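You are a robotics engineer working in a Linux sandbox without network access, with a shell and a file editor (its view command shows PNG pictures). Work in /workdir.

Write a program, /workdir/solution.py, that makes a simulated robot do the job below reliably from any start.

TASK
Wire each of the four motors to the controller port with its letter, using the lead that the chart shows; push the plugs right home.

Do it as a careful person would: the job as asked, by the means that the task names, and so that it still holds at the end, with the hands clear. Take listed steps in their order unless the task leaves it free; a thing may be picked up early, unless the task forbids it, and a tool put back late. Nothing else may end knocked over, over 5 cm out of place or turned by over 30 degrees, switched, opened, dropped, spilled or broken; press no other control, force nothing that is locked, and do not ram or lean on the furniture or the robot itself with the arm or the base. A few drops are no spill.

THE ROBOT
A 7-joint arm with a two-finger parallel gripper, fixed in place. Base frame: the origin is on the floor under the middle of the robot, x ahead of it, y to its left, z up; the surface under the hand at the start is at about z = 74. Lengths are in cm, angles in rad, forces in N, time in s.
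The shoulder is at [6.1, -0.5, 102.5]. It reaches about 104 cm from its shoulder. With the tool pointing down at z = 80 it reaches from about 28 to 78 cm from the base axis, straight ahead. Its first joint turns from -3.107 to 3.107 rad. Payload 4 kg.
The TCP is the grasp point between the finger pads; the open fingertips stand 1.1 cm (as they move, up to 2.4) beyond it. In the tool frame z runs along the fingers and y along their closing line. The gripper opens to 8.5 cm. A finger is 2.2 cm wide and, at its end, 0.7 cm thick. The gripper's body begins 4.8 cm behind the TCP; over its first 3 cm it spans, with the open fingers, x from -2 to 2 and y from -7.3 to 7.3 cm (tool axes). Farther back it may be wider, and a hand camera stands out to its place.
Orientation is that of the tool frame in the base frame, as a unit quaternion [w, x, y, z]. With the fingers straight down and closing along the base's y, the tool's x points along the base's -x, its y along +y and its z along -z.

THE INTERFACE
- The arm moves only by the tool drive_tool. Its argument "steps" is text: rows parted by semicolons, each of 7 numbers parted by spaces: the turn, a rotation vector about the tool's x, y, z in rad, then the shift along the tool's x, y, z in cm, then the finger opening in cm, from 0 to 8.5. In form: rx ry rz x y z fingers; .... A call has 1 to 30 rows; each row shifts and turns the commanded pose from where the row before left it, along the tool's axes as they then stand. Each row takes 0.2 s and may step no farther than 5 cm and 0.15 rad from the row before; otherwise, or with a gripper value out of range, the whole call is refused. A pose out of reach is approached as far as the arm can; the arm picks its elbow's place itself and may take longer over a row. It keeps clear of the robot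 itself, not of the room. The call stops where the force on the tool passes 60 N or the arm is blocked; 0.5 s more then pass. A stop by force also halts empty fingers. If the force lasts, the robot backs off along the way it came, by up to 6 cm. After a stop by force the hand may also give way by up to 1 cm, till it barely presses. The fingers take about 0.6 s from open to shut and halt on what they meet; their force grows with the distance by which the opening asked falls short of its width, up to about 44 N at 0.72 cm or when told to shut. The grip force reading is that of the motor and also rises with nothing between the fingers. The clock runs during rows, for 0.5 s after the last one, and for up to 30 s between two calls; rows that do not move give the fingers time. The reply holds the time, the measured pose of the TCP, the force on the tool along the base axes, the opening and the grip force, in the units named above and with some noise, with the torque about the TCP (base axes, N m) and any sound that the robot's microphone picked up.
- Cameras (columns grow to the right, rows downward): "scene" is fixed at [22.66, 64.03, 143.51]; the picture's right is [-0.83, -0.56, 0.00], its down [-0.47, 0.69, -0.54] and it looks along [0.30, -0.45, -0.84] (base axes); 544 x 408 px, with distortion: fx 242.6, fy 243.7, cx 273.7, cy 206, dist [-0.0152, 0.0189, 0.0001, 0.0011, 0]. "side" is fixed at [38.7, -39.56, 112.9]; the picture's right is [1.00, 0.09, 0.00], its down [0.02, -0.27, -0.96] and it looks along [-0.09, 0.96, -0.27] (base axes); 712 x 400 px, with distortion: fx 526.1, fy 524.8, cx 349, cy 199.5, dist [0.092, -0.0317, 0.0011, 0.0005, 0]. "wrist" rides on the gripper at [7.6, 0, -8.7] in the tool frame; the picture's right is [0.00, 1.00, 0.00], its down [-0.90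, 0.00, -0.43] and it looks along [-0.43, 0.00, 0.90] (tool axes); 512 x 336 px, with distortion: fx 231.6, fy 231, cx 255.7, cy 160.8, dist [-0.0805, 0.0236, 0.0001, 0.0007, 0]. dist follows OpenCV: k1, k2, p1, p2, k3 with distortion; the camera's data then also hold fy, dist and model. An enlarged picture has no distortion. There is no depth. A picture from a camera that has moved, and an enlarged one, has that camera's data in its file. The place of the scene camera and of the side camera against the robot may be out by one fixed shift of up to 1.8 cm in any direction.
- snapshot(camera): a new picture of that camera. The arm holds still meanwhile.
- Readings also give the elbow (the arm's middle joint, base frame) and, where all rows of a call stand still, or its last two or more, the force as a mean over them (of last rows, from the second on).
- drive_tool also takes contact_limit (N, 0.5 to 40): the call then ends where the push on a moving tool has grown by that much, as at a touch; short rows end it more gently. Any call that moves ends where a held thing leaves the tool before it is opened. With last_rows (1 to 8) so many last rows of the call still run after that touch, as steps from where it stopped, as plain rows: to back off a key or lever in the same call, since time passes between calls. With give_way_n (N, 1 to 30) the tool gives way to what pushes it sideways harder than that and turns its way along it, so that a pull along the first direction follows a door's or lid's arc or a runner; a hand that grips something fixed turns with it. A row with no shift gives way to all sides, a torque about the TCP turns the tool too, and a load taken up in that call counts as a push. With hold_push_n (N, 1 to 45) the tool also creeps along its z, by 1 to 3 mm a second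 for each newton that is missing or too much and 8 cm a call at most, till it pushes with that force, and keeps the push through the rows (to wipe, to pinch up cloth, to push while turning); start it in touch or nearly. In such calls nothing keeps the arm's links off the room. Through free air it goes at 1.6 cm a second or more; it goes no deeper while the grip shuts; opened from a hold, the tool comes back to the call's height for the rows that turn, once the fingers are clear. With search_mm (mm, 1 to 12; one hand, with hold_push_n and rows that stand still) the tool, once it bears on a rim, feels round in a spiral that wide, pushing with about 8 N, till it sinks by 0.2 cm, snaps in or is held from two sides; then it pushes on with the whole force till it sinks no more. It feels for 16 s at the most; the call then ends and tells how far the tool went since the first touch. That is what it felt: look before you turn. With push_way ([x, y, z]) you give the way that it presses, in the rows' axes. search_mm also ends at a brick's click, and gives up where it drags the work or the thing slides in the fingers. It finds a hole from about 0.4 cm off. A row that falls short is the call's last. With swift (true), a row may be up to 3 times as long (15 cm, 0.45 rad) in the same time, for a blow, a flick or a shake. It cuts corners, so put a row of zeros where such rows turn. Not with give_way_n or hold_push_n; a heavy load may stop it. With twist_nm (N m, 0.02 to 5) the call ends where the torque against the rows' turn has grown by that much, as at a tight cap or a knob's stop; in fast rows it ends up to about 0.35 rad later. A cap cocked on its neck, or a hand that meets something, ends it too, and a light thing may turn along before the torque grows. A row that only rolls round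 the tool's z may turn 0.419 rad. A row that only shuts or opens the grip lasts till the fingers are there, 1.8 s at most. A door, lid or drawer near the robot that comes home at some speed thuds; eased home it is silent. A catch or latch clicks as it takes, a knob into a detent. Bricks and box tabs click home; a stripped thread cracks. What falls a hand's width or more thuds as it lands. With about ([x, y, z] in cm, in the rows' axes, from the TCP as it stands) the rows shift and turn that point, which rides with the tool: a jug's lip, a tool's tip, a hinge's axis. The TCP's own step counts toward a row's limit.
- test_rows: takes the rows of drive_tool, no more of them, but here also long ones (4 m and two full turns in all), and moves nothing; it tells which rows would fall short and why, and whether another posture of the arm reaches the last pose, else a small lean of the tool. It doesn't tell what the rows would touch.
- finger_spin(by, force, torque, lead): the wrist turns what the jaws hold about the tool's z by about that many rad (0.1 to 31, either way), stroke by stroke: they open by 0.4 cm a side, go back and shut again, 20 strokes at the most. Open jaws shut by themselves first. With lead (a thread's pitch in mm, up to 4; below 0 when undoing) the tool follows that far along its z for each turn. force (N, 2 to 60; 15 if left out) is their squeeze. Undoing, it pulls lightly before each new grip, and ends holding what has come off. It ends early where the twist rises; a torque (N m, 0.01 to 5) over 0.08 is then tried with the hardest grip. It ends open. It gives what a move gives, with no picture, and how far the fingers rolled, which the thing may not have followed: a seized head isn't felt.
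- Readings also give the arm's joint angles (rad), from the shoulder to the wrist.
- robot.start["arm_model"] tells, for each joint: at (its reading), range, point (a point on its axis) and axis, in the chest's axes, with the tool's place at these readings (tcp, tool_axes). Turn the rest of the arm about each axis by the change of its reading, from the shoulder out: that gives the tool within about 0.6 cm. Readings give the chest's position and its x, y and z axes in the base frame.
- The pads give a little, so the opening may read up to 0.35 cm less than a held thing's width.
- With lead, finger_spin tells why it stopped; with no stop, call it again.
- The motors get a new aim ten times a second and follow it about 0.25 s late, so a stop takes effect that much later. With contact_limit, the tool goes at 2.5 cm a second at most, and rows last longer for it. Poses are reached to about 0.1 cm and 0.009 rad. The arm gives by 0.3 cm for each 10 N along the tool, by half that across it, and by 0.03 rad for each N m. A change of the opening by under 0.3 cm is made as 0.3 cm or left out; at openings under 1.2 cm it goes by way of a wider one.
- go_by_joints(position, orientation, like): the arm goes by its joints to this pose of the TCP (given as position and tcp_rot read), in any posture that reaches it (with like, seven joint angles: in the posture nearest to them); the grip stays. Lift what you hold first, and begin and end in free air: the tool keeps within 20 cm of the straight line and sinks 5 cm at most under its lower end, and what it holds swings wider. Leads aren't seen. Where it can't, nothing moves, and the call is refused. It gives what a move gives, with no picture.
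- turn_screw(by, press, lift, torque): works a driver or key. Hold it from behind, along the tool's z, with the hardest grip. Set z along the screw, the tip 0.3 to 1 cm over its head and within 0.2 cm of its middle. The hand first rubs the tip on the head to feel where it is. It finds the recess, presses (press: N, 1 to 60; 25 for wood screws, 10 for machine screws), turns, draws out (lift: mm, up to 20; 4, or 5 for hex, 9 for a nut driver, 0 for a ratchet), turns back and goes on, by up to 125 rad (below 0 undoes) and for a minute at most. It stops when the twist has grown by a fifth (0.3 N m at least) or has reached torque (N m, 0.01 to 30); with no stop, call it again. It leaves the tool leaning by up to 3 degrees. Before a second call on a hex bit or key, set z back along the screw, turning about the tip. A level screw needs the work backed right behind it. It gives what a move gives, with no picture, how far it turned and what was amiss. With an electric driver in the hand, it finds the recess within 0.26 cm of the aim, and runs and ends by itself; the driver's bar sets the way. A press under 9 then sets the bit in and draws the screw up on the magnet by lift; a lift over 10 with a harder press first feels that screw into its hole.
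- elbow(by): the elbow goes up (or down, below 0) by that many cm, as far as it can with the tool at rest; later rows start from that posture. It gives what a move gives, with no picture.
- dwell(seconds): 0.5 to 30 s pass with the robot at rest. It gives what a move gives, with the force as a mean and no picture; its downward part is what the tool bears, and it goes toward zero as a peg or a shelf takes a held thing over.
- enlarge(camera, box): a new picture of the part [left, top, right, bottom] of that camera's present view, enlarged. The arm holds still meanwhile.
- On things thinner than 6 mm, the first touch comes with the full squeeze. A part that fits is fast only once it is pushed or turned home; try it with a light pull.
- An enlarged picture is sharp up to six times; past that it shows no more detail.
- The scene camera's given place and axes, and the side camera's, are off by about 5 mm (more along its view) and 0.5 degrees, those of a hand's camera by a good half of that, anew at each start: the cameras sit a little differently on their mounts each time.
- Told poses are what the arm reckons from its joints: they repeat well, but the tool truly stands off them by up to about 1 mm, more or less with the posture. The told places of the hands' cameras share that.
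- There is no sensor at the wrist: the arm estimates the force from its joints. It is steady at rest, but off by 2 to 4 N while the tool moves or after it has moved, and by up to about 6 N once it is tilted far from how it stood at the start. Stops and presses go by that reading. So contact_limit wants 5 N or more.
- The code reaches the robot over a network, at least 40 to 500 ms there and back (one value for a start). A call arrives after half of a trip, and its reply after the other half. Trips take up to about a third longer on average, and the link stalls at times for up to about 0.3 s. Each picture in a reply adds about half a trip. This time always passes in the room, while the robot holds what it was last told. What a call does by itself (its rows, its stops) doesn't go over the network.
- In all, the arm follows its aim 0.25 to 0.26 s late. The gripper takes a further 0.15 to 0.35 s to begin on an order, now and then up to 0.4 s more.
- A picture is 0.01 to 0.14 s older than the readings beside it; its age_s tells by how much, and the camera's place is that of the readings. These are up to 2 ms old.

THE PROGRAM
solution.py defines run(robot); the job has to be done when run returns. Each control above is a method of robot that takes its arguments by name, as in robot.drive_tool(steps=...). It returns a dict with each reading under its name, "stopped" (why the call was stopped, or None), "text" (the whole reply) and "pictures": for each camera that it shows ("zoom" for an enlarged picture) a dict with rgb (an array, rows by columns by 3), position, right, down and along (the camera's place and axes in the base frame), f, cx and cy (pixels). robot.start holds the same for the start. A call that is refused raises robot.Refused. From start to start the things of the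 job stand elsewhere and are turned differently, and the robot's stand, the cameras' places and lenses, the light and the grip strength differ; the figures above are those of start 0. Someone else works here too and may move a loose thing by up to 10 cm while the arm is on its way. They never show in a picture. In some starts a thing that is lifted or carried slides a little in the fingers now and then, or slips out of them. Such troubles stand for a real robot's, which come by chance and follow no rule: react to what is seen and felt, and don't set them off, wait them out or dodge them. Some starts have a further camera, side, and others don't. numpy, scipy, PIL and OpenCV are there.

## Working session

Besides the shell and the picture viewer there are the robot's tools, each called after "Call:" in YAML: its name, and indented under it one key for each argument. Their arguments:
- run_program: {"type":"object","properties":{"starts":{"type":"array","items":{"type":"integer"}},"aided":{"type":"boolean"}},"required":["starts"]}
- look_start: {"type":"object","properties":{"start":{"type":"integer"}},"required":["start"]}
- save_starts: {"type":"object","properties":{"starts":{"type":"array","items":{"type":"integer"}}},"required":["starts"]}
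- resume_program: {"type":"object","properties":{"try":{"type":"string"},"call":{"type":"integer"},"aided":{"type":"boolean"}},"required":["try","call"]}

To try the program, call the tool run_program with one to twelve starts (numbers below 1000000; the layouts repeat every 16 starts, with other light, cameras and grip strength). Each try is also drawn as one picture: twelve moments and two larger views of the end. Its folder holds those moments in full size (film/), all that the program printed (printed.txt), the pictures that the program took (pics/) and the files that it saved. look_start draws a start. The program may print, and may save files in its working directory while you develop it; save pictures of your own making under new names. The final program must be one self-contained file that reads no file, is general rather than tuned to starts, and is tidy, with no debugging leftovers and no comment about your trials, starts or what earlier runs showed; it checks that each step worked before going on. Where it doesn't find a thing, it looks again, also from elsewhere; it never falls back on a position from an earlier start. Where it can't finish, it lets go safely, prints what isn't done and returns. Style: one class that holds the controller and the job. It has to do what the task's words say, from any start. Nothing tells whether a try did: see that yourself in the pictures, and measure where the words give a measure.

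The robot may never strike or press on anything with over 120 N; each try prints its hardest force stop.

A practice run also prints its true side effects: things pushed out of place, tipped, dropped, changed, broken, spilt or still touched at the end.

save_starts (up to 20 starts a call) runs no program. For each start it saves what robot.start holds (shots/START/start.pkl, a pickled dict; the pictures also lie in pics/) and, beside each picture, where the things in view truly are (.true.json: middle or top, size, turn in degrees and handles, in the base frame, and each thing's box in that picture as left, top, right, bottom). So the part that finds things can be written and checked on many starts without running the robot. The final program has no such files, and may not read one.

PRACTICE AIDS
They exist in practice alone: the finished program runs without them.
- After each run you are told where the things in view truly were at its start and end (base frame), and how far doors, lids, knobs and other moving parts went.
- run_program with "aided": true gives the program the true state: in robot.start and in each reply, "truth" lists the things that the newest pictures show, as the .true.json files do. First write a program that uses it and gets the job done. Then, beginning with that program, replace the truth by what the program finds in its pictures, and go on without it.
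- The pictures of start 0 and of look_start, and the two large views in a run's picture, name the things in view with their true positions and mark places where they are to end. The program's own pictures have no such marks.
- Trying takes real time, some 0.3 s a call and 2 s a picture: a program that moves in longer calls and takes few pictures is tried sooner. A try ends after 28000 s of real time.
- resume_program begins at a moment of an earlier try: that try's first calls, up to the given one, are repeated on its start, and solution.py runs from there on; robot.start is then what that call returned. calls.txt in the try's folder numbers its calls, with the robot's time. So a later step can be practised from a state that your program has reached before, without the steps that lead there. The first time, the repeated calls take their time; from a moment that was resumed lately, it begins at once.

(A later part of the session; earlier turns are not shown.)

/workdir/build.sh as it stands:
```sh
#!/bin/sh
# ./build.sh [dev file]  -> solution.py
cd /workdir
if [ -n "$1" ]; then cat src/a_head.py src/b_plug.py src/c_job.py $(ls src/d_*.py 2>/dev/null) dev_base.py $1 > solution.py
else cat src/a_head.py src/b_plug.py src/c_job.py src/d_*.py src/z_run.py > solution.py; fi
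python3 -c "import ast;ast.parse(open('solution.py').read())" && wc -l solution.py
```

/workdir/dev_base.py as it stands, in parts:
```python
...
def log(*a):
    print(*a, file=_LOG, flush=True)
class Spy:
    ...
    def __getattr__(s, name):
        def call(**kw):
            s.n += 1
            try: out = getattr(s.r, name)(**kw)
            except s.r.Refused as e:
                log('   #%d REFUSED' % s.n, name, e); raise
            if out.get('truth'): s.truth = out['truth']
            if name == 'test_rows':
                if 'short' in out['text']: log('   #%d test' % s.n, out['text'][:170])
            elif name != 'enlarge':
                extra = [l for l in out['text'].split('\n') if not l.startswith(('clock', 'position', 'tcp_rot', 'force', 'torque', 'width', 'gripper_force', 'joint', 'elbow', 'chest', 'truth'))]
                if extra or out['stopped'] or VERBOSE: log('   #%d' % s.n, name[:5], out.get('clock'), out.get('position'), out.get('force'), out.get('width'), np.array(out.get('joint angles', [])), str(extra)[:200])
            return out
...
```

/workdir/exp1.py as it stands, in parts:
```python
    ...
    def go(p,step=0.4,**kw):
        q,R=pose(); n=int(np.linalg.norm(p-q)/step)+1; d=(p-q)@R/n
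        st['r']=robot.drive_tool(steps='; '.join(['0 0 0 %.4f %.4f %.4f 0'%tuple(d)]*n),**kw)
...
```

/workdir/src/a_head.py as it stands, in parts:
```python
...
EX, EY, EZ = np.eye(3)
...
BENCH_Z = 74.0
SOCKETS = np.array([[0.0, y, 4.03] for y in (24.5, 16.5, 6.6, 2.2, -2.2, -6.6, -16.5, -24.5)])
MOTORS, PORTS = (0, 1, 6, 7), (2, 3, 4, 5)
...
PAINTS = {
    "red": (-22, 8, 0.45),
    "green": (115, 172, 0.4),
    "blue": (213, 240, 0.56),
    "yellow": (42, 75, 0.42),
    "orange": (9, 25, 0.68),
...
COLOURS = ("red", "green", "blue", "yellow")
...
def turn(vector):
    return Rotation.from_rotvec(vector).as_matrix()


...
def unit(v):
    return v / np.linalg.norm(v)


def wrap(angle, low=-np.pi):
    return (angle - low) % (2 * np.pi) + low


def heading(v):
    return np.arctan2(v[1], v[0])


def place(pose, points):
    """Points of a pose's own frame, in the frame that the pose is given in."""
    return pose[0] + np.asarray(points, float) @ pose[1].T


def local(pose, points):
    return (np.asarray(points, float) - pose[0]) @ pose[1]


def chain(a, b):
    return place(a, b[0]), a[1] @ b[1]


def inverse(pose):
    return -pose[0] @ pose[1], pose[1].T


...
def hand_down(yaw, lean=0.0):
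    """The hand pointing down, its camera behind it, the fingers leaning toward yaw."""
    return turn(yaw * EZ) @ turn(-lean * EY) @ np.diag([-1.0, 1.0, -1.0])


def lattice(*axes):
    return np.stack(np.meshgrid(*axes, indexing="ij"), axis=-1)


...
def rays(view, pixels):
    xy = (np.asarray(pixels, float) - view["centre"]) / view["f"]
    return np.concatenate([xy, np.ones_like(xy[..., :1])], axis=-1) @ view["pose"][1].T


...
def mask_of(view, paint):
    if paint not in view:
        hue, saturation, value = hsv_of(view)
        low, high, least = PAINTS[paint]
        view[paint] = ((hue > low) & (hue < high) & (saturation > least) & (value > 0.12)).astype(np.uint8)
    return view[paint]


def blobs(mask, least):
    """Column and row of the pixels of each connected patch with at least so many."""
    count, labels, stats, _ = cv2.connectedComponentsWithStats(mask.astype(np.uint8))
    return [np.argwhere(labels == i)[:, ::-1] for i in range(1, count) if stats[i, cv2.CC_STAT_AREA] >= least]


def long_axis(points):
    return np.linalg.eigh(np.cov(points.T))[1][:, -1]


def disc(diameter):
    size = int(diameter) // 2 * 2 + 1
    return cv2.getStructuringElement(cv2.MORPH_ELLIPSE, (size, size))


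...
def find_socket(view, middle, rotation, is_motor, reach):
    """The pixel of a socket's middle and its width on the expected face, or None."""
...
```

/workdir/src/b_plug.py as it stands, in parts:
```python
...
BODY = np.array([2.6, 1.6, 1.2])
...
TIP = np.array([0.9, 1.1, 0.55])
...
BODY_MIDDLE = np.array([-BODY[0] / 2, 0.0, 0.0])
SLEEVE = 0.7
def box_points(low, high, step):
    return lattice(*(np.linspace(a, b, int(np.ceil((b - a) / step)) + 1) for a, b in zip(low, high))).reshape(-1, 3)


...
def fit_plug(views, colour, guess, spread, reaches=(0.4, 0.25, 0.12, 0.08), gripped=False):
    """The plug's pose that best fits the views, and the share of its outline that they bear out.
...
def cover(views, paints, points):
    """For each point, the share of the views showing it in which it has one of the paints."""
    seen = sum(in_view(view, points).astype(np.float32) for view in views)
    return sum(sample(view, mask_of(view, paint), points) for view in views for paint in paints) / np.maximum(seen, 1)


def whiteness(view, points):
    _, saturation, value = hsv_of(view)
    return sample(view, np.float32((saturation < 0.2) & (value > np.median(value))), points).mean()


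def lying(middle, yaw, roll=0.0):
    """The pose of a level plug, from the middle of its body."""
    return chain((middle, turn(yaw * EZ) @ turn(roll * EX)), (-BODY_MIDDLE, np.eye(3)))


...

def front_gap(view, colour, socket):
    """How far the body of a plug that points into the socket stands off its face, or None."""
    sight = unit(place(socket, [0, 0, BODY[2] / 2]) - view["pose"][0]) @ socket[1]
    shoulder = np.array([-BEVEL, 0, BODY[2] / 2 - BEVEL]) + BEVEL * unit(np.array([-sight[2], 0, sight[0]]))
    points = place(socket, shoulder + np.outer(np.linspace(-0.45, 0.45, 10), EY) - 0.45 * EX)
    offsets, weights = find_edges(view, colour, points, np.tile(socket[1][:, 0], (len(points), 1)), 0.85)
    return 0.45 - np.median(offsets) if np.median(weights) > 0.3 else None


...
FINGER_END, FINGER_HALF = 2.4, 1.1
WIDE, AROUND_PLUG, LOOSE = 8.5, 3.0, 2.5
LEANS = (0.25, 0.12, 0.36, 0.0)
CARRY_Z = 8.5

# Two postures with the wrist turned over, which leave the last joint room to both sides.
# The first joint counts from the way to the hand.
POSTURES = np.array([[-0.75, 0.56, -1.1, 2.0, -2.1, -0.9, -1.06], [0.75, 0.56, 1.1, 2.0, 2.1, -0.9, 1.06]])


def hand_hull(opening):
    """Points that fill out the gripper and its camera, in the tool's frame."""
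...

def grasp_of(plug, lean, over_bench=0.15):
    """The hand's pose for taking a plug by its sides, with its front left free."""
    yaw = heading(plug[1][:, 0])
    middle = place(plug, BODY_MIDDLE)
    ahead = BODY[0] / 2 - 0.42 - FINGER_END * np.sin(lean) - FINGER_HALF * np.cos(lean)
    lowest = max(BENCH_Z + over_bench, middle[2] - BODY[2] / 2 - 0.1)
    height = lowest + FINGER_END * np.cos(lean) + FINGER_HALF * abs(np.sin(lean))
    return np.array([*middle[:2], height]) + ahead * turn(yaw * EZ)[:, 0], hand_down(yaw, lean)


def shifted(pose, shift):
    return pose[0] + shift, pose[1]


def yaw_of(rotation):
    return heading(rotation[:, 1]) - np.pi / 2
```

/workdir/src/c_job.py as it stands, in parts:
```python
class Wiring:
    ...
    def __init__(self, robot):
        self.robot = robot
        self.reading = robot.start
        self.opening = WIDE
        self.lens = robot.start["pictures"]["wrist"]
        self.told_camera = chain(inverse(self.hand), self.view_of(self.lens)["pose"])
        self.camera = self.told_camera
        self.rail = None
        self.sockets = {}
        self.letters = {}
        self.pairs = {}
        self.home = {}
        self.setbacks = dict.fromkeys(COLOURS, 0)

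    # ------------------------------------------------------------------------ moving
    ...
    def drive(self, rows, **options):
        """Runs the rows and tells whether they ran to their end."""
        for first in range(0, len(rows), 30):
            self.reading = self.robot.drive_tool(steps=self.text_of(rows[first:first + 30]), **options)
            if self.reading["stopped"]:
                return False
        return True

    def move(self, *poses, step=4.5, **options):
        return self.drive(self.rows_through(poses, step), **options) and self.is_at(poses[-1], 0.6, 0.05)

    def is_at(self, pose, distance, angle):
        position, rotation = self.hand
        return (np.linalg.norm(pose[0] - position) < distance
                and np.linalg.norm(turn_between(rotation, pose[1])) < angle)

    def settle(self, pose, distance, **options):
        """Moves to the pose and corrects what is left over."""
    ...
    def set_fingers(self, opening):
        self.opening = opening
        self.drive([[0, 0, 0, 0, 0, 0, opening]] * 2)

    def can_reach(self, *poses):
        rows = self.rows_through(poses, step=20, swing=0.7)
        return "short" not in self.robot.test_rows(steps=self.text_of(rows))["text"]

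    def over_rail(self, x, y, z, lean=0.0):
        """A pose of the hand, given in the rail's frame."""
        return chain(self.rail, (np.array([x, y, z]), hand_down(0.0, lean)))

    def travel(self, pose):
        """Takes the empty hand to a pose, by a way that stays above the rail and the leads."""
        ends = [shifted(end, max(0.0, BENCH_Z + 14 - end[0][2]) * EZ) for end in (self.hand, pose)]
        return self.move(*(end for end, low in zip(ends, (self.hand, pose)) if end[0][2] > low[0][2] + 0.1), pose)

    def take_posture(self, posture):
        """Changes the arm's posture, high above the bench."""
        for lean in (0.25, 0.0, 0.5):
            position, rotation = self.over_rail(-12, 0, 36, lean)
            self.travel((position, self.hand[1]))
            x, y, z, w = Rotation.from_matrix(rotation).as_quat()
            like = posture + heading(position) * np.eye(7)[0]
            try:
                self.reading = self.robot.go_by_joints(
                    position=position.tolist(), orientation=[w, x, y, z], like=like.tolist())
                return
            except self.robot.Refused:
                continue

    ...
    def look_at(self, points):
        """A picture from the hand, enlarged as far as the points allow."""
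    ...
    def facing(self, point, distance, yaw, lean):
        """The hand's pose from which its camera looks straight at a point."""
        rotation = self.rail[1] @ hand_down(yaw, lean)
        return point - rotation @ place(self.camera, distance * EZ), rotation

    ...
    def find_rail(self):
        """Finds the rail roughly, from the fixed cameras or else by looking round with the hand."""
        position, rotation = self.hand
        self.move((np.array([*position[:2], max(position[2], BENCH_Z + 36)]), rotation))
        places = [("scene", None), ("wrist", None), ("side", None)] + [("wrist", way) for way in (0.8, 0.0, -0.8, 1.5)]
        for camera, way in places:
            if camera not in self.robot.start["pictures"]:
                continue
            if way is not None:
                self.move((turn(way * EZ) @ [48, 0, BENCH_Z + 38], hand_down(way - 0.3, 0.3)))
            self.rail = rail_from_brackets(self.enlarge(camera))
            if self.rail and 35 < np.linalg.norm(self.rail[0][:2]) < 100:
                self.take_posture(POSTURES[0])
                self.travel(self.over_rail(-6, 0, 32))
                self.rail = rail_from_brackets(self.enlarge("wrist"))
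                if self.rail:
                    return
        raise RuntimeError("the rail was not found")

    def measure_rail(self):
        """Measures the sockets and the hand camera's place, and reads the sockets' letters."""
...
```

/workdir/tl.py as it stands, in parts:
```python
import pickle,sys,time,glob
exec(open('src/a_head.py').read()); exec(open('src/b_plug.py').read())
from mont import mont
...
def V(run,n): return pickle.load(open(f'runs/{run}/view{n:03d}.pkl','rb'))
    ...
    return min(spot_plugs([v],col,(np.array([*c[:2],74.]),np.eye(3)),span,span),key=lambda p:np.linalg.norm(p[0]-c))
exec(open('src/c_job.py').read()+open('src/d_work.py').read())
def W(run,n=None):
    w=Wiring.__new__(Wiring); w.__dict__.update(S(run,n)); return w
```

```bash
cd /workdir && python3 - <<'EOF'
s=open('src/b_plug.py').read()
a=s.index('def whiteness'); b=s.index('def front_gap')
s=s[:a]+'''def lying(middle, yaw, pitch=0.0):
    """The pose of a plug, from the middle of its body."""
    return chain((middle, turn(yaw * EZ) @ turn(pitch * EY)), (-BODY_MIDDLE, np.eye(3)))


def likeness(views, colour, middles, yaws):
    """For each middle and yaw, how far the views show a body with a cable behind and a white tip in front."""
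    def share(paints, low, high):
        spots = np.einsum("yij,pj->ypi", turn(np.outer(yaws, EZ)), box_points(low, high, 0.4) - BODY_MIDDLE)
        return cover(views, paints, middles[:, None, None] + spots).mean(axis=2)

    body, tip = ([-2.4, -0.65, 0.4], [-0.2, 0.65, 0.4]), ([0.5, -0.35, 0.27], [0.8, 0.35, 0.27])
    return (1.4 * share([colour], *body) + 0.6 * share(COLOURS, *body) - share([colour], *tip) + share(["white"], *tip)
            + share([colour], [-4.0, -0.12, 0], [-2.9, 0.12, 0]))


def spot_plugs(views, colour, frame, xs, ys):
    """Rough poses of the plugs of a colour that lie on a patch of the bench, the likeliest first."""
    cells = place(frame, lattice(xs, ys, [0.7])[:, :, 0])
    step = xs[1] - xs[0]
    own = np.uint8(cover(views, [colour], cells) > 0.45)
    other = np.uint8(cover(views, [c for c in COLOURS if c != colour], cells) > 0.1)
    hidden = cv2.morphologyEx(own, cv2.MORPH_CLOSE, disc(0.9 / step)) & cv2.dilate(other, disc(3))
    thick = cv2.morphologyEx(own | hidden, cv2.MORPH_OPEN, disc(1.0 / step))
    yaws, found = np.radians(np.arange(0, 360, 7.5)), []
    for pixels in blobs(thick, 1.6 / step ** 2):
        area = len(pixels) * step ** 2
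        if area > 16:
            continue
        pixels = pixels[np.all(pixels % round(0.2 / step) == 0, axis=1)]
        middles = cells[pixels[:, 1], pixels[:, 0]] - 0.1 * EZ
        scores = likeness(views, colour, middles, yaws)
        for least in (2.1, 3.0)[:1 + (area > 7)]:
            best, way = np.unravel_index(scores.argmax(), scores.shape)
            if scores[best, way] > least:
                found.append((scores[best, way], lying(middles[best], yaws[way])))
            scores[np.linalg.norm(middles - middles[best], axis=1) < 1.3] = 0
    return [plug for _, plug in sorted(found, key=lambda pair: -pair[0])]


def cable_grips(views, colour, frame, xs, ys):
    """Poses along a lead, x with the cable, where there is room for a finger on both sides."""
    cells = place(frame, lattice(xs, ys, [0.25])[:, :, 0])
    points = cells[cover(views, [colour], cells) > 0.45]
    beside = box_points([-1.4, 0.75, 0], [1.4, 2.0, 0], 0.15)
    beside = np.concatenate([beside, beside * [1, -1, 1]])
    grips = []
    for point in points[::max(1, len(points) // 200)]:
        near = points[np.linalg.norm(points - point, axis=1) < 1.3]
        if len(near) * (xs[1] - xs[0]) ** 2 > 0.5:
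            grip = near.mean(axis=0), turn(heading(long_axis(near[:, :2])) * EZ)
            if cover(views, COLOURS, place(grip, beside)).mean() < 0.02:
                grips.append(grip)
    return grips


'''+s[b:]
s=s.replace("WIDE, AROUND_PLUG, LOOSE = 8.5, 3.0, 2.5","WIDE, AJAR = 8.5, 2.6")
s=s.replace("CARRY_Z = 8.5\n","CARRY_Z = 8.5\nSNAG = 10\n\n# For each try at a socket: how far above the estimate to aim, and how hard to push.\nPUSHES = ((0.0, 27), (-0.11, 27), (0.11, 30), (0.0, 35), (-0.22, 32), (0.22, 32))\n")
s=s.replace('''def grasp_of(plug, lean, over_bench=0.15):''','''def grasp_of(plug, lean):''').replace("BENCH_Z + over_bench","BENCH_Z + 0.15")
s=s.replace('''def shifted(''','''def is_sound(held):
    """Whether a plug that lies so in the hand can still be pushed home."""
    corner, tool_way = local(held, [-FINGER_HALF, 0, FINGER_END]), local((np.zeros(3), held[1]), EZ)
    return corner[0] < -0.12 and corner[2] < 0.5 and -0.03 < tool_way[0] < 0.45


def shifted(''')
open('src/b_plug.py','w').write(s)
s=open('src/a_head.py').read()
s=s.replace('''        low, high, least = PAINTS[paint]
        view[paint] = ((hue > low) & (hue < high) & (saturation > least) & (value > 0.12)).astype(np.uint8)
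''','''        if paint == "white":
            view[paint] = np.uint8((saturation < 0.2) & (value > np.median(value)))
        else:
            low, high, least = PAINTS[paint]
            view[paint] = np.uint8((hue > low) & (hue < high) & (saturation > least) & (value > 0.12))
''')
open('src/a_head.py','w').write(s)
s=open('src/c_job.py').read()
s=s.replace('''            if self.reading["stopped"]:
                return False
        return True
''','''            self.heard += [sound for sound in ("snap", "pop") if sound in str(self.reading.get("heard"))]
            if self.reading["stopped"]:
                return False
        return True
''')
s=s.replace('''        self.rail = None
        self.sockets = {}''','''        self.posture = 0
        self.heard = []
        self.rail = None
        self.sockets = {}''')
s=s.replace('''        self.home = {}
''','''        self.home = {}
        self.overview = []
''')
s=s.replace('''            like = posture + heading''','''            like = POSTURES[posture] + heading''').replace('''like=like.tolist())
                return''','''like=like.tolist())
                self.posture = posture
                return''').replace("self.take_posture(POSTURES[0])","self.take_posture(0)")
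open('src/c_job.py','w').write(s)
EOF
cat > src/d_work.py <<'EOF'

    # ------------------------------------------------------------------------ choosing a plug

    def survey(self, x=-12.0, y=0.0):
        """Two views that together show the bench in front of the rail."""
        self.opening = WIDE
        self.travel(self.over_rail(x, y, 31))
        height, width = self.lens["rgb"].shape[:2]
        return [self.enlarge("wrist", (left * width, 0, (left + 0.54) * width, 0.64 * height)) for left in (0, 0.46)]

    def filled(self, colour):
        return [index for index in self.pairs[colour] if index in self.home]

    def empty(self, colour):
        return [index for index in self.pairs[colour] if index not in self.home]

    def loose_plugs(self, views, colour):
        """The plugs of a lead that are not in a socket, from left to right."""
        plugs = spot_plugs(views, colour, self.rail, *BENCH_GRID)
        eye = views[0]["pose"][0]
        for index in self.filled(colour):
            way = unit(place(self.sockets[index], BODY_MIDDLE) - eye)
            plugs = [p for p in plugs if np.linalg.norm(np.cross(place(p, BODY_MIDDLE) - eye, way)) > 1.3]
        return sorted(plugs[:len(self.empty(colour))], key=lambda plug: -local(self.rail, plug[0])[1])

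    def is_clear(self, hand):
        """Whether the hand can come down to a pose without meeting the rail or a seated plug."""
        x, y, z = local(self.rail, place(hand, hand_hull(AJAR))).T
        beside = np.abs(y) < 29.5
        top = np.select([x > 5, beside & (x > 0.9), beside & (x > -0.25), beside & (x > -0.8)], [30, 9.0, 7.2, 1.5])
        for index in self.home:
            top = np.maximum(top, 5.0 * ((x > -4.5) & (np.abs(y - SOCKETS[index, 1]) < 1.0)))
        return bool(np.all(z > top - 0.3))

    @staticmethod
    def crowding(views, colour, plug):
        """The share of a plug's top and of the fingers' room beside it that other things take up."""
        level = lying(place(plug, BODY_MIDDLE), heading(plug[1][:, 0]))
        others = [c for c in COLOURS if c != colour]
        shares = [cover(views, others, place(level, box_points([-2.5, -0.7, 0.7], [-0.1, 0.7, 0.7], 0.1))).mean()]
        for paints, inner in ((others, 0.9), ([colour], 1.6)):
            for side in (-1, 1):
                room = box_points([-2.7, inner, -0.3], [-0.3, AJAR / 2 + 0.85, -0.3], 0.1) * [1, side, 1]
                shares.append(cover(views, paints, place(level, room)).mean())
        return max(shares)

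    def options(self, views, colour):
        """For each loose plug of a lead: how much speaks against going on with it, its pose and its socket."""
        sockets, plugs = self.empty(colour), self.loose_plugs(views, colour)
        places = [local(self.rail, plug[0])[1] for plug in plugs]
        cost = 2.5 * self.setbacks[colour] + 2 * (len(sockets) - 1) + 4 * (len(sockets) - len(plugs))
        if len(plugs) == 1:
            sockets = [min(sockets, key=lambda index: abs(SOCKETS[index, 1] - places[0]))]
        trip = np.mean([SOCKETS[index, 1] - y for index, y in zip(sockets, places)] or [0])
        for side, (index, plug) in enumerate(zip(sockets, plugs)):
            trails = len(plugs) == 2 and (trip > 0) == (side == 1)
            awkward = not (34 < np.linalg.norm(plug[0][:2]) < 82 and self.is_clear(grasp_of(plug, LEANS[0])))
            crowded = min(6, 60 * self.crowding(views, colour, plug))
            yield cost + (0.03 + 0.06 * trails) * abs(trip) + 6 * awkward + crowded, plug, index

    def choose(self):
        """The lead, the plug and the socket to go on with; no plug and socket if none is seen."""
        unfinished = sorted(filter(self.empty, COLOURS), key=self.setbacks.get)
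        best = np.inf, unfinished[0], None, None
        for spot in ((-12, 0), (-14, 24), (-14, -24), (-22, 0)):
            views = self.survey(*spot)
            options = [(cost, colour, *rest) for colour in unfinished for cost, *rest in self.options(views, colour)]
            for option in options:
                if option[0] < best[0]:
                    best, self.overview = option, views
            if best[0] < 5 or len(options) == len(SOCKETS) - len(self.home):
                break
        return best[1:]

    def free_spots(self, colour):
        """Places in front of the rail that a loose plug of a lead can reach, and the room around each."""
        xs, ys = np.arange(-24, -1, 0.2), np.arange(-40, 40, 0.2)
        cells = place(self.rail, lattice(xs, ys, [BODY[2] / 2])[:, :, 0])
        taken = cover(self.overview, [c for c in COLOURS if c != colour], cells) > 0.3
        room = 0.2 * cv2.distanceTransform(np.uint8(~taken), cv2.DIST_L2, 5)
        usable = (np.abs(xs + 12.5) < 4.5)[:, None] & (np.abs(ys) < 32)
        for index in self.filled(colour):
            usable &= np.abs(np.linalg.norm(cells - self.sockets[index][0], axis=2) - 19) < 8
        return cells[usable], np.minimum(room[usable], 4.0)

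    # ------------------------------------------------------------------------ taking a plug

    def before(self, index, gap, rise=0.0):
        """The pose of a plug whose tip stands off a socket."""
        return chain(self.sockets[index], (np.array([-TIP[0] - gap, 0, rise]), np.eye(3)))

    def carry_path(self, plug, index):
        """The poses through which a plug goes from where it lies to a little way before a socket."""
        back = max(0.0, local(self.rail, plug[0])[0] + 4) * self.rail[1][:, 0]
        return [shifted(plug, (BENCH_Z + CARRY_Z - plug[0][2]) * EZ - back),
                self.before(index, 3.5, CARRY_Z - SOCKETS[index, 2]), self.before(index, 1.8)]

    def plan(self, plug, index):
        """The lean with which the arm can take the plug and bring it home, or None."""
        level = lying(place(plug, BODY_MIDDLE), heading(plug[1][:, 0]))
        leans = [lean for lean in LEANS if self.is_clear(grasp_of(plug, lean))]
        swing = wrap(heading(plug[1][:, 0]) - heading(plug[0]))
        for posture in {self.posture: 0, int(swing < 0): 0} if leans else ():
            if posture != self.posture:
                self.take_posture(posture)
            for lean in leans:
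                grasp = grasp_of(plug, lean)
                hand = chain(inverse(level), grasp)
                path = [chain(pose, hand) for pose in (*self.carry_path(level, index), self.before(index, -2.0))]
                if self.can_reach(shifted(grasp, 9 * EZ), grasp, *path):
                    return lean
        return None

    def look_down_on(self, point, radius):
        return self.look_at(point + box_points([-radius, -radius, 0], [radius, radius, 0], 99))

    def measure_plug(self, colour, plug, lean):
        """A loose plug's pose from two close looks, and how crowded it lies; None if it isn't there."""
        middle = place(plug, BODY_MIDDLE)
        self.travel(shifted(grasp_of(plug, lean), 11 * EZ + 2 * plug[1][:, 0]))
        views = [self.look_down_on(middle, 4.2)]
        span = np.arange(-5, 5, 0.05)
        found = spot_plugs(views, colour, (np.array([*middle[:2], BENCH_Z]), np.eye(3)), span, span)
        if not found:
            return None
        closest = min(found, key=lambda p: np.linalg.norm(place(p, BODY_MIDDLE) - middle))
        if closest[1][:, 0] @ plug[1][:, 0] < 0.85:
            return None
        plug, _ = fit_plug(views, colour, closest, [0.5, 0.5, 0.1, 0.2, 0.05, 0.3])
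        crowding = self.crowding(views, colour, plug)
        if crowding > CROWDED or not self.is_clear(grasp_of(plug, lean)):
            return plug, 1.0
        self.move(shifted(grasp_of(plug, lean), 4.5 * EZ))
        views.append(self.look_down_on(place(plug, BODY_MIDDLE), 2.3))
        plug, quality = fit_plug(views, colour, plug, [0.5, 0.5, 0.4, 0.3, 0.15, 0.2])
        return (plug, crowding) if quality > 0.3 else None

    def look_at_held(self, held, beyond=0.0):
        corners = box_points([-BODY[0] - 0.5, -1, -0.8], [TIP[0] + beyond, 1, 0.6], 99)
        return self.look_at(place(chain(self.hand, held), corners))

    @staticmethod
    def held_in(view, colour, held, spread, reaches=(0.4, 0.25, 0.12, 0.08)):
        """The gripped plug's pose in the hand as the view shows it, and the share of its outline seen."""
        plug, quality = fit_plug([view], colour, chain(view["hand"], held), spread, reaches, gripped=True)
        return chain(inverse(view["hand"]), plug), quality

    def come_down(self, pose):
        """Lowers the open hand to a pose, unless it meets something first."""
        if self.move(shifted(pose, EZ), step=0.5, contact_limit=8):
            self.settle(pose, 0.12, step=0.25, contact_limit=8)
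        return self.is_at(pose, 0.3, 0.04)

    def take(self, colour, plug, lean):
        """Grips a plug; gives its pose in the hand, or None with the hand open and clear again."""
        if self.come_down(grasp_of(plug, lean)):
            self.set_fingers(0.0)
            if abs(self.reading["width"] - BODY[1]) < 0.15:
                square = lying(place(plug, BODY_MIDDLE), yaw_of(self.hand[1]), np.arcsin(-plug[1][2, 0]))
                held = chain(inverse(self.hand), square)
                held, quality = self.held_in(self.look_at_held(held), colour, held, (0.3, 0.4, 0.05, 0.002, 0.02, 0.01))
                if quality > 0.4 and is_sound(held):
                    return held
        self.let_go()
        return None

    def let_go(self):
        self.set_fingers(AJAR)
        self.move(shifted(self.hand, 7 * EZ), step=1.5)

    def is_holding(self):
        return abs(self.reading["width"] - BODY[1]) < 0.25

    def still_held(self, view, colour, held):
        """The plug's pose in the hand after any slip, or None if it can't be made out."""
        options = [self.held_in(view, colour, held, (0.02, 0.05, 0.02, 0.002, 0.01, 0.01), (0.08,)),
                   self.held_in(view, colour, held, (0.3, 0.05, 0.3, 0.002, 0.2, 0.01), (0.7, 0.4, 0.2, 0.1, 0.08))]
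        held, quality = options[options[1][1] > options[0][1] + 0.08]
        return held if quality > 0.4 else None

    def put_down(self, colour, held):
        """Lays the held plug on a free part of the bench and lets go."""
        if self.is_holding():
            spots, room = self.free_spots(colour)
            middle = place(chain(self.hand, held), BODY_MIDDLE)
            spot = spots[np.argmax(room - 0.15 * np.linalg.norm(spots - middle, axis=1))]
            back = max(0.0, local(self.rail, middle)[0] + 4.5) * self.rail[1][:, 0]
            above = shifted(self.hand, spot - middle + (CARRY_Z - 2) * EZ)
            self.move(shifted(self.hand, -back), step=0.3, contact_limit=30)
            self.move(shifted(self.hand, (above[0][2] - self.hand[0][2]) * EZ), above, step=2, contact_limit=SNAG)
            drop = place(chain(self.hand, held), BODY_MIDDLE)[2] - spot[2] - 0.15
            self.move(shifted(self.hand, -drop * EZ), step=0.4, contact_limit=8)
        self.let_go()

    # ------------------------------------------------------------------------ freeing a plug

    def cable_hand(self, grip):
        """The hand's pose for a grip on a cable, or None if the hand has no room there."""
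        yaw = heading(grip[1][:, 0])
        yaw += np.pi * (grip[1][:, 0] @ self.rail[1][:, 0] < 0)
        hand = np.array([*grip[0][:2], BENCH_Z + FINGER_END + 0.08]), hand_down(yaw)
        return hand if local(self.rail, hand[0])[0] > -23 and self.is_clear(hand) else None

    def grip_cable(self, colour, grips):
        """Grips the cable at the first of the places where that works."""
        tried = []
        for grip in grips:
            hand = self.cable_hand(grip)
            if len(tried) > 5 or hand is None or any(np.linalg.norm(grip[0] - other) < 2 for other in tried):
                continue
            tried.append(grip[0])
            if not self.can_reach(shifted(hand, 9 * EZ), hand):
                continue
            self.opening = AJAR - 0.4
            self.travel(shifted(hand, 9 * EZ))
            span = np.arange(-2.5, 2.5, 0.05)
            close = cable_grips([self.look_down_on(grip[0], 4)], colour, shifted(grip, -0.25 * EZ), span, span)
            hand = close and self.cable_hand(min(close, key=lambda other: np.linalg.norm(other[0] - grip[0])))
            if hand and self.move(shifted(hand, 5 * EZ)):
                if self.come_down(hand):
                    self.set_fingers(0.0)
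                    if 0.1 < self.reading["width"] < 0.6:
                        return True
                self.let_go()
        return False

    def tug(self, colour, plug):
        """Draws a plug that can't be taken where it is, or isn't seen, into the open by its cable."""
        if plug is None:
            self.overview = self.survey()
        ends = [self.sockets[index][0] for index in self.filled(colour)]
        grips = [grip for grip in cable_grips(self.overview, colour, self.rail, *BENCH_GRID)
                 if all(np.linalg.norm(grip[0] - end) > 11 for end in ends)]
        if not grips:
            return
        if plug is None:
            anchor = ends[0] if ends else place(self.rail, [-12, 0, 0])
            stuck = root = max((grip[0] for grip in grips), key=lambda point: np.linalg.norm(point - anchor))
        else:
            stuck, root = place(plug, BODY_MIDDLE), place(plug, -(BODY[0] + SLEEVE + 2) * EX)
        if not self.grip_cable(colour, sorted(grips, key=lambda grip: np.linalg.norm(grip[0] - root))):
            return
        spots, room = self.free_spots(colour)
        shifts = (spots - stuck) * [1, 1, 0]
        lengths = np.linalg.norm(shifts, axis=1)
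        outward = unit((self.hand[0] - stuck) * [1, 1, 0] + 1e-6)
        over_bench = np.abs(local(self.rail, self.hand[0] + shifts)[:, 0] + 14) < 8
        shift = shifts[np.argmax(room - 0.12 * np.abs(lengths - 7) + 0.7 * shifts @ outward / (lengths + 1)
                                 + 3 * over_bench - 3 * (lengths < 3))]
        start = self.hand
        self.move(shifted(start, 2 * EZ + 2.5 * outward * (plug is not None)), shifted(start, shift / 2 + 5.5 * EZ),
                  shifted(start, shift + 5 * EZ), step=2, contact_limit=SNAG)
        self.move(shifted(self.hand, (start[0][2] + 0.7 - self.hand[0][2]) * EZ), step=0.5, contact_limit=8)
        self.let_go()

    # ------------------------------------------------------------------------ plugging in

    def locate_socket(self, view, index):
        """Puts a socket's place right from a close view of it."""
        middle, rotation = self.sockets[index]
        found = find_socket(view, middle, rotation, index in MOTORS, 0.4)
        if found is not None:
            eye, way = view["pose"][0], unit(rays(view, found[0]))
            self.sockets[index] = eye + way * ((middle - eye) @ way), rotation

    def push(self, force):
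        """Pushes the held plug straight into the socket, up to a force; tells whether it snapped in."""
        snaps = self.heard.count("snap")
        self.move(shifted(self.hand, 3.5 * self.rail[1][:, 0]), step=0.12, contact_limit=force)
        return self.heard.count("snap") > snaps

    def plug_in(self, colour, held, index):
        """Lines the held plug up with a socket and pushes it home, or else lays it down."""
        for rise, force in PUSHES:
            self.move(chain(self.before(index, 1.8), inverse(held)), step=0.4, contact_limit=30)
            view = self.look_at_held(held, 2.6)
            seen = self.still_held(view, colour, held) if self.is_holding() else None
            held = seen or held
            if seen is None or not is_sound(held):
                break
            self.locate_socket(view, index)
            self.settle(chain(self.before(index, 0.35, rise), inverse(held)), 0.05, step=0.4, contact_limit=SNAG)
            snapped = self.push(force)
            gap = front_gap(self.look_at_held(held), colour, self.sockets[index])
            if snapped or (gap is not None and gap < 0.02):
                self.home[index] = colour
                self.let_go()
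                return True
        self.put_down(colour, held)
        return False

    def connect(self, colour, plug, index):
        """Takes a loose plug to its socket, or else makes that easier; tells whether it went home."""
        lean = self.plan(plug, index)
        if lean is None:
            self.tug(colour, plug)
            return False
        self.opening = AJAR
        measured = self.measure_plug(colour, plug, lean)
        held = measured and measured[1] < CROWDED and self.take(colour, measured[0], lean)
        if not held:
            if measured or self.setbacks[colour] % 3 == 2:
                self.tug(colour, measured[0] if measured else plug)
            return False
        path = [chain(pose, inverse(held)) for pose in self.carry_path(chain(self.hand, held), index)]
        if self.move(*path, step=2, contact_limit=SNAG):
            return self.plug_in(colour, held, index)
        self.put_down(colour, held)
        return False

    def inspect(self):
        """Looks at the seated plugs and pushes home any that stands out; tells whether all were in order."""
        self.heard.clear()
        faults = {}
        for group in (MOTORS[:2], PORTS, MOTORS[2:]):
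            seated = [index for index in group if index in self.home]
            if seated:
                self.opening = WIDE
                self.travel(self.facing(place(self.rail, SOCKETS[list(group)].mean(axis=0)), 23, 0.0, 0.2))
                corners = box_points([-4, -1.5, 0], [1, 1.5, 0], 9)
                view = self.look_at(place(self.rail, SOCKETS[list(group), None] + corners))
                gaps = {index: front_gap(view, self.home[index], self.sockets[index]) for index in seated}
                faults.update({index: gap for index, gap in gaps.items() if gap is None or gap > 0.2})
        for index, gap in faults.items():
            colour = self.home.pop(index)
            if gap is not None:
                plug = self.before(index, gap - TIP[0])
                self.opening = AJAR
                self.travel(shifted(grasp_of(plug, LEANS[0]), 4 * EZ))
                held = self.take(colour, plug, LEANS[0])
                if held:
                    self.plug_in(colour, held, index)
        return not faults

    # ------------------------------------------------------------------------ the job

    def wire_all(self):
        self.find_rail()
        self.measure_rail()
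        self.read_chart()
        for _ in range(ROUNDS):
            if len(self.home) == len(SOCKETS) or "pop" in self.heard:
                if self.inspect() and len(self.home) == len(SOCKETS):
                    return
                continue
            colour, plug, index = self.choose()
            if plug is None:
                self.tug(colour, None)
            self.setbacks[colour] = 0 if plug and self.connect(colour, plug, index) else self.setbacks[colour] + 1
        raise RuntimeError("no tries are left")

    def work(self):
        try:
            self.wire_all()
        except (RuntimeError, self.robot.Refused) as problem:
            unfinished = list(filter(self.empty, COLOURS)) if self.pairs else COLOURS
            print(f"Not finished: {problem}. Leads that are not wired: {', '.join(unfinished) or 'none'}.")
            self.let_go()
        if self.rail:
            self.travel(self.over_rail(-10, 0, 28))
EOF
python3 - <<'EOF'
s=open('/workdir/src/b_plug.py').read()
s=s.replace("SNAG = 10\n","SNAG = 10\nCROWDED = 0.09\nROUNDS = 40\nBENCH_GRID = np.arange(-42, 0.5, 0.1), np.arange(-62, 62, 0.1)\n")
open('/workdir/src/b_plug.py','w').write(s)
EOF
cat > dev_t2.py <<'EOF'
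ROUNDS = 24
def ang(R): return np.degrees(Rotation.from_matrix(R).as_euler('ZYX')[::-1]).round(1)
class Dev(Wiring):
    def rp(self, pose):
        p = chain(inverse(self.rail), pose); return '%s rpy %s' % (place(p, BODY_MIDDLE), ang(p[1]))
    def enlarge(self, camera, box=None):
        v = super().enlarge(camera, box); v['n'] = self.robot.n
        pickle.dump({k: v[k] for k in ('rgb', 'pose', 'f', 'centre', 'hand', 'n') if k in v}, open('view%03d.pkl' % v['n'], 'wb')); return v
    def dump(self):
        pickle.dump({k: v for k, v in self.__dict__.items() if k not in ('robot', 'overview', 'reading', 'lens')}, open('state%03d.pkl' % self.robot.n, 'wb'))
    def read_chart(self):
        super().read_chart(); log('rail', self.rail[0], ang(self.rail[1]), self.pairs); self.dump()
    def loose_plugs(self, views, colour):
        out = super().loose_plugs(views, colour); log('  #%d seen' % self.robot.n, colour, [np.array([*local(self.rail, place(p, BODY_MIDDLE))[:2], ang(self.rail[1].T @ p[1])[2]]).round(1).tolist() for p in out]); return out
    def connect(self, colour, plug, index):
        log('CONNECT #%d t=%s' % (self.robot.n, self.reading['clock']), colour, index, self.rp(plug)); self.dump(); self.story.append(colour[0] + str(index))
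        ok = super().connect(colour, plug, index); log('  ->', 'OK' if ok else 'FAILED'); self.story[-1] += '' if ok else '!'; return ok
    def take_posture(self, p):
        super().take_posture(p); log('  posture', p, np.array(self.reading['joint angles'])); self.story[-1] += 'P'
    def plan(self, plug, index):
        out = super().plan(plug, index); log('  lean', out); self.story[-1] += '' if out is not None else '(noplan)'; return out
    def measure_plug(self, colour, plug, lean):
        out = super().measure_plug(colour, plug, lean)
        log('  #%d measured' % self.robot.n, out and (self.rp(out[0]), round(float(out[1]), 2))); self.story[-1] += '(unseen)' if not out else '(crowd)' if out[1] > CROWDED else ''; return out
    def take(self, *a):
        out = super().take(*a); self.story[-1] += '' if out else '(notake)'; return out
    def held_in(self, view, colour, held, *a):
        out = super().held_in(view, colour, held, *a); log('  #%d held' % self.robot.n, out[0][0], ang(out[0][1] @ np.diag([-1, 1, -1])), 'q %.2f w %.2f' % (out[1], self.reading['width']), self.reading['gripper_force']); return out
    def locate_socket(self, view, index):
        old = self.sockets[index]; super().locate_socket(view, index); log('  socket', old is not self.sockets[index], local(old, self.sockets[index][0])); self.cur = index
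    def still_held(self, view, colour, held):
        self.held = super().still_held(view, colour, held); return self.held
    def push(self, force):
        self.dump(); a = chain(inverse(self.sockets[self.cur]), chain(self.hand, self.held)); n = self.robot.n; ok = super().push(force)
        log('  #%d push' % n, force, 'from', a[0], ang(a[1]), 'to', local(self.sockets[self.cur], chain(self.hand, self.held)[0]), 'SNAP' if ok else 'stall'); self.story[-1] += '+' if ok else '-'; return ok
    def put_down(self, *a):
        log('  #%d PUTDOWN w' % self.robot.n, self.reading['width']); self.story[-1] += '(down)' if self.is_holding() else '(lost)'; super().put_down(*a)
    def tug(self, colour, plug):
        log('  #%d TUG' % self.robot.n, colour, plug and self.rp(plug)); self.story[-1] += '(tug)'; self.dump(); super().tug(colour, plug); log('  #%d tug ends at' % self.robot.n, local(self.rail, self.hand[0]))
    def grip_cable(self, colour, grips):
        out = super().grip_cable(colour, grips); log('  #%d cable' % self.robot.n, len(grips), out, local(self.rail, self.hand[0]), self.reading['width']); self.story[-1] += '' if out else '(nocable)'; return out
    def inspect(self):
        log('INSPECT #%d' % self.robot.n); self.story.append('I'); out = super().inspect(); self.story[-1] += '' if out else '!'; return out
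_fg = front_gap
def front_gap(*a):
    g = _fg(*a); log('  gap', g and round(g, 2)); return g
def run(robot):
    Dev.story = ['']
    w = Dev(Spy(robot))
    try: w.work(); w.enlarge('wrist')
    except Exception: log(traceback.format_exc()); print('CRASH')
    print(' '.join(w.story)); log('STORY', ' '.join(w.story))
EOF
sed -i "s/'force', 'torque', 'width'/'force', 'mean force', 'torque', 'width'/; s/str(extra)\[:200\])/str(extra).replace('the force on the tool changed by as much as was asked', 'contact').split('; the comm')[0][:200])/" dev_base.py
./build.sh dev_t2.py && python3 - <<'EOF'
exec(open('/workdir/tl.py').read())
for run,n in (('011_start6',198),('011_start6',34),('011_start3',200)):
    ns=[k for k in views(run) if k>=n][:2]; vs=[V(run,k) for k in ns]; w=W(run,n)
    if run=='011_start3': vs=[V(run,202),V(run,203)]
    for c in COLOURS:
        t=time.time(); ps=w.loose_plugs(vs,c)
        print(run,c,[(local(w.rail,place(p,BODY_MIDDLE))[:2].round(1).tolist(),round(ang(w.rail[1].T@p[1])[2]),round(float(likeness(vs,c,place(p,BODY_MIDDLE)[None],np.array([heading(p[1][:,0])]))[0,0]),2),round(float(w.crowding(vs,c,p)),2),w.is_clear(grasp_of(p,.25))) for p in ps],len(cable_grips(vs,c,w.rail,*BENCH_GRID)),round(time.time()-t,2))
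print(is_sound(chain(inverse(grasp_of(lying(np.array([50,0,74.6]),0),.25)),lying(np.array([50,0,74.6]),0))))
EOF
```

```text
1244 solution.py
011_start6 red [([-10.4, 3.4], -30, 3.96, 0.63, True), ([-10.8, 1.6], 15, 3.89, 0.52, True)] 110 0.77
011_start6 green [([0.2, 2.2], 0, 3.0, 0.0, False)] 132 0.59
011_start6 blue [([-2.8, -2.0], 30, 3.94, 0.0, False)] 57 0.69
011_start6 yellow [] 45 0.59
011_start6 red [([-12.0, 16.8], 8, 3.84, 0.0, True), ([-10.6, 6.0], 8, 3.96, 0.0, True)] 112 0.62
011_start6 green [([-9.8, -4.0], 8, 4.0, 0.0, True), ([-8.4, -14.8], 8, 4.0, 0.0, True)] 89 0.68
011_start6 blue [([-5.2, 31.8], 8, 3.86, 0.0, True), ([-4.4, 20.8], 8, 3.75, 0.0, True)] 108 0.68
011_start6 yellow [([-16.4, -16.8], 0, 3.88, 0.28, True), ([-16.4, -27.4], 8, 3.98, 0.23, True)] 51 0.69
011_start3 red [([-3.8, 20.4], 15, 3.71, 0.0, True)] 54 0.63
011_start3 green [] 76 0.62
011_start3 blue [([-14.6, 18.8], 15, 3.68, 0.05, True), ([-12.6, 8.0], 15, 2.91, 0.21, True)] 91 0.56
011_start3 yellow [] 49 0.62
True
```

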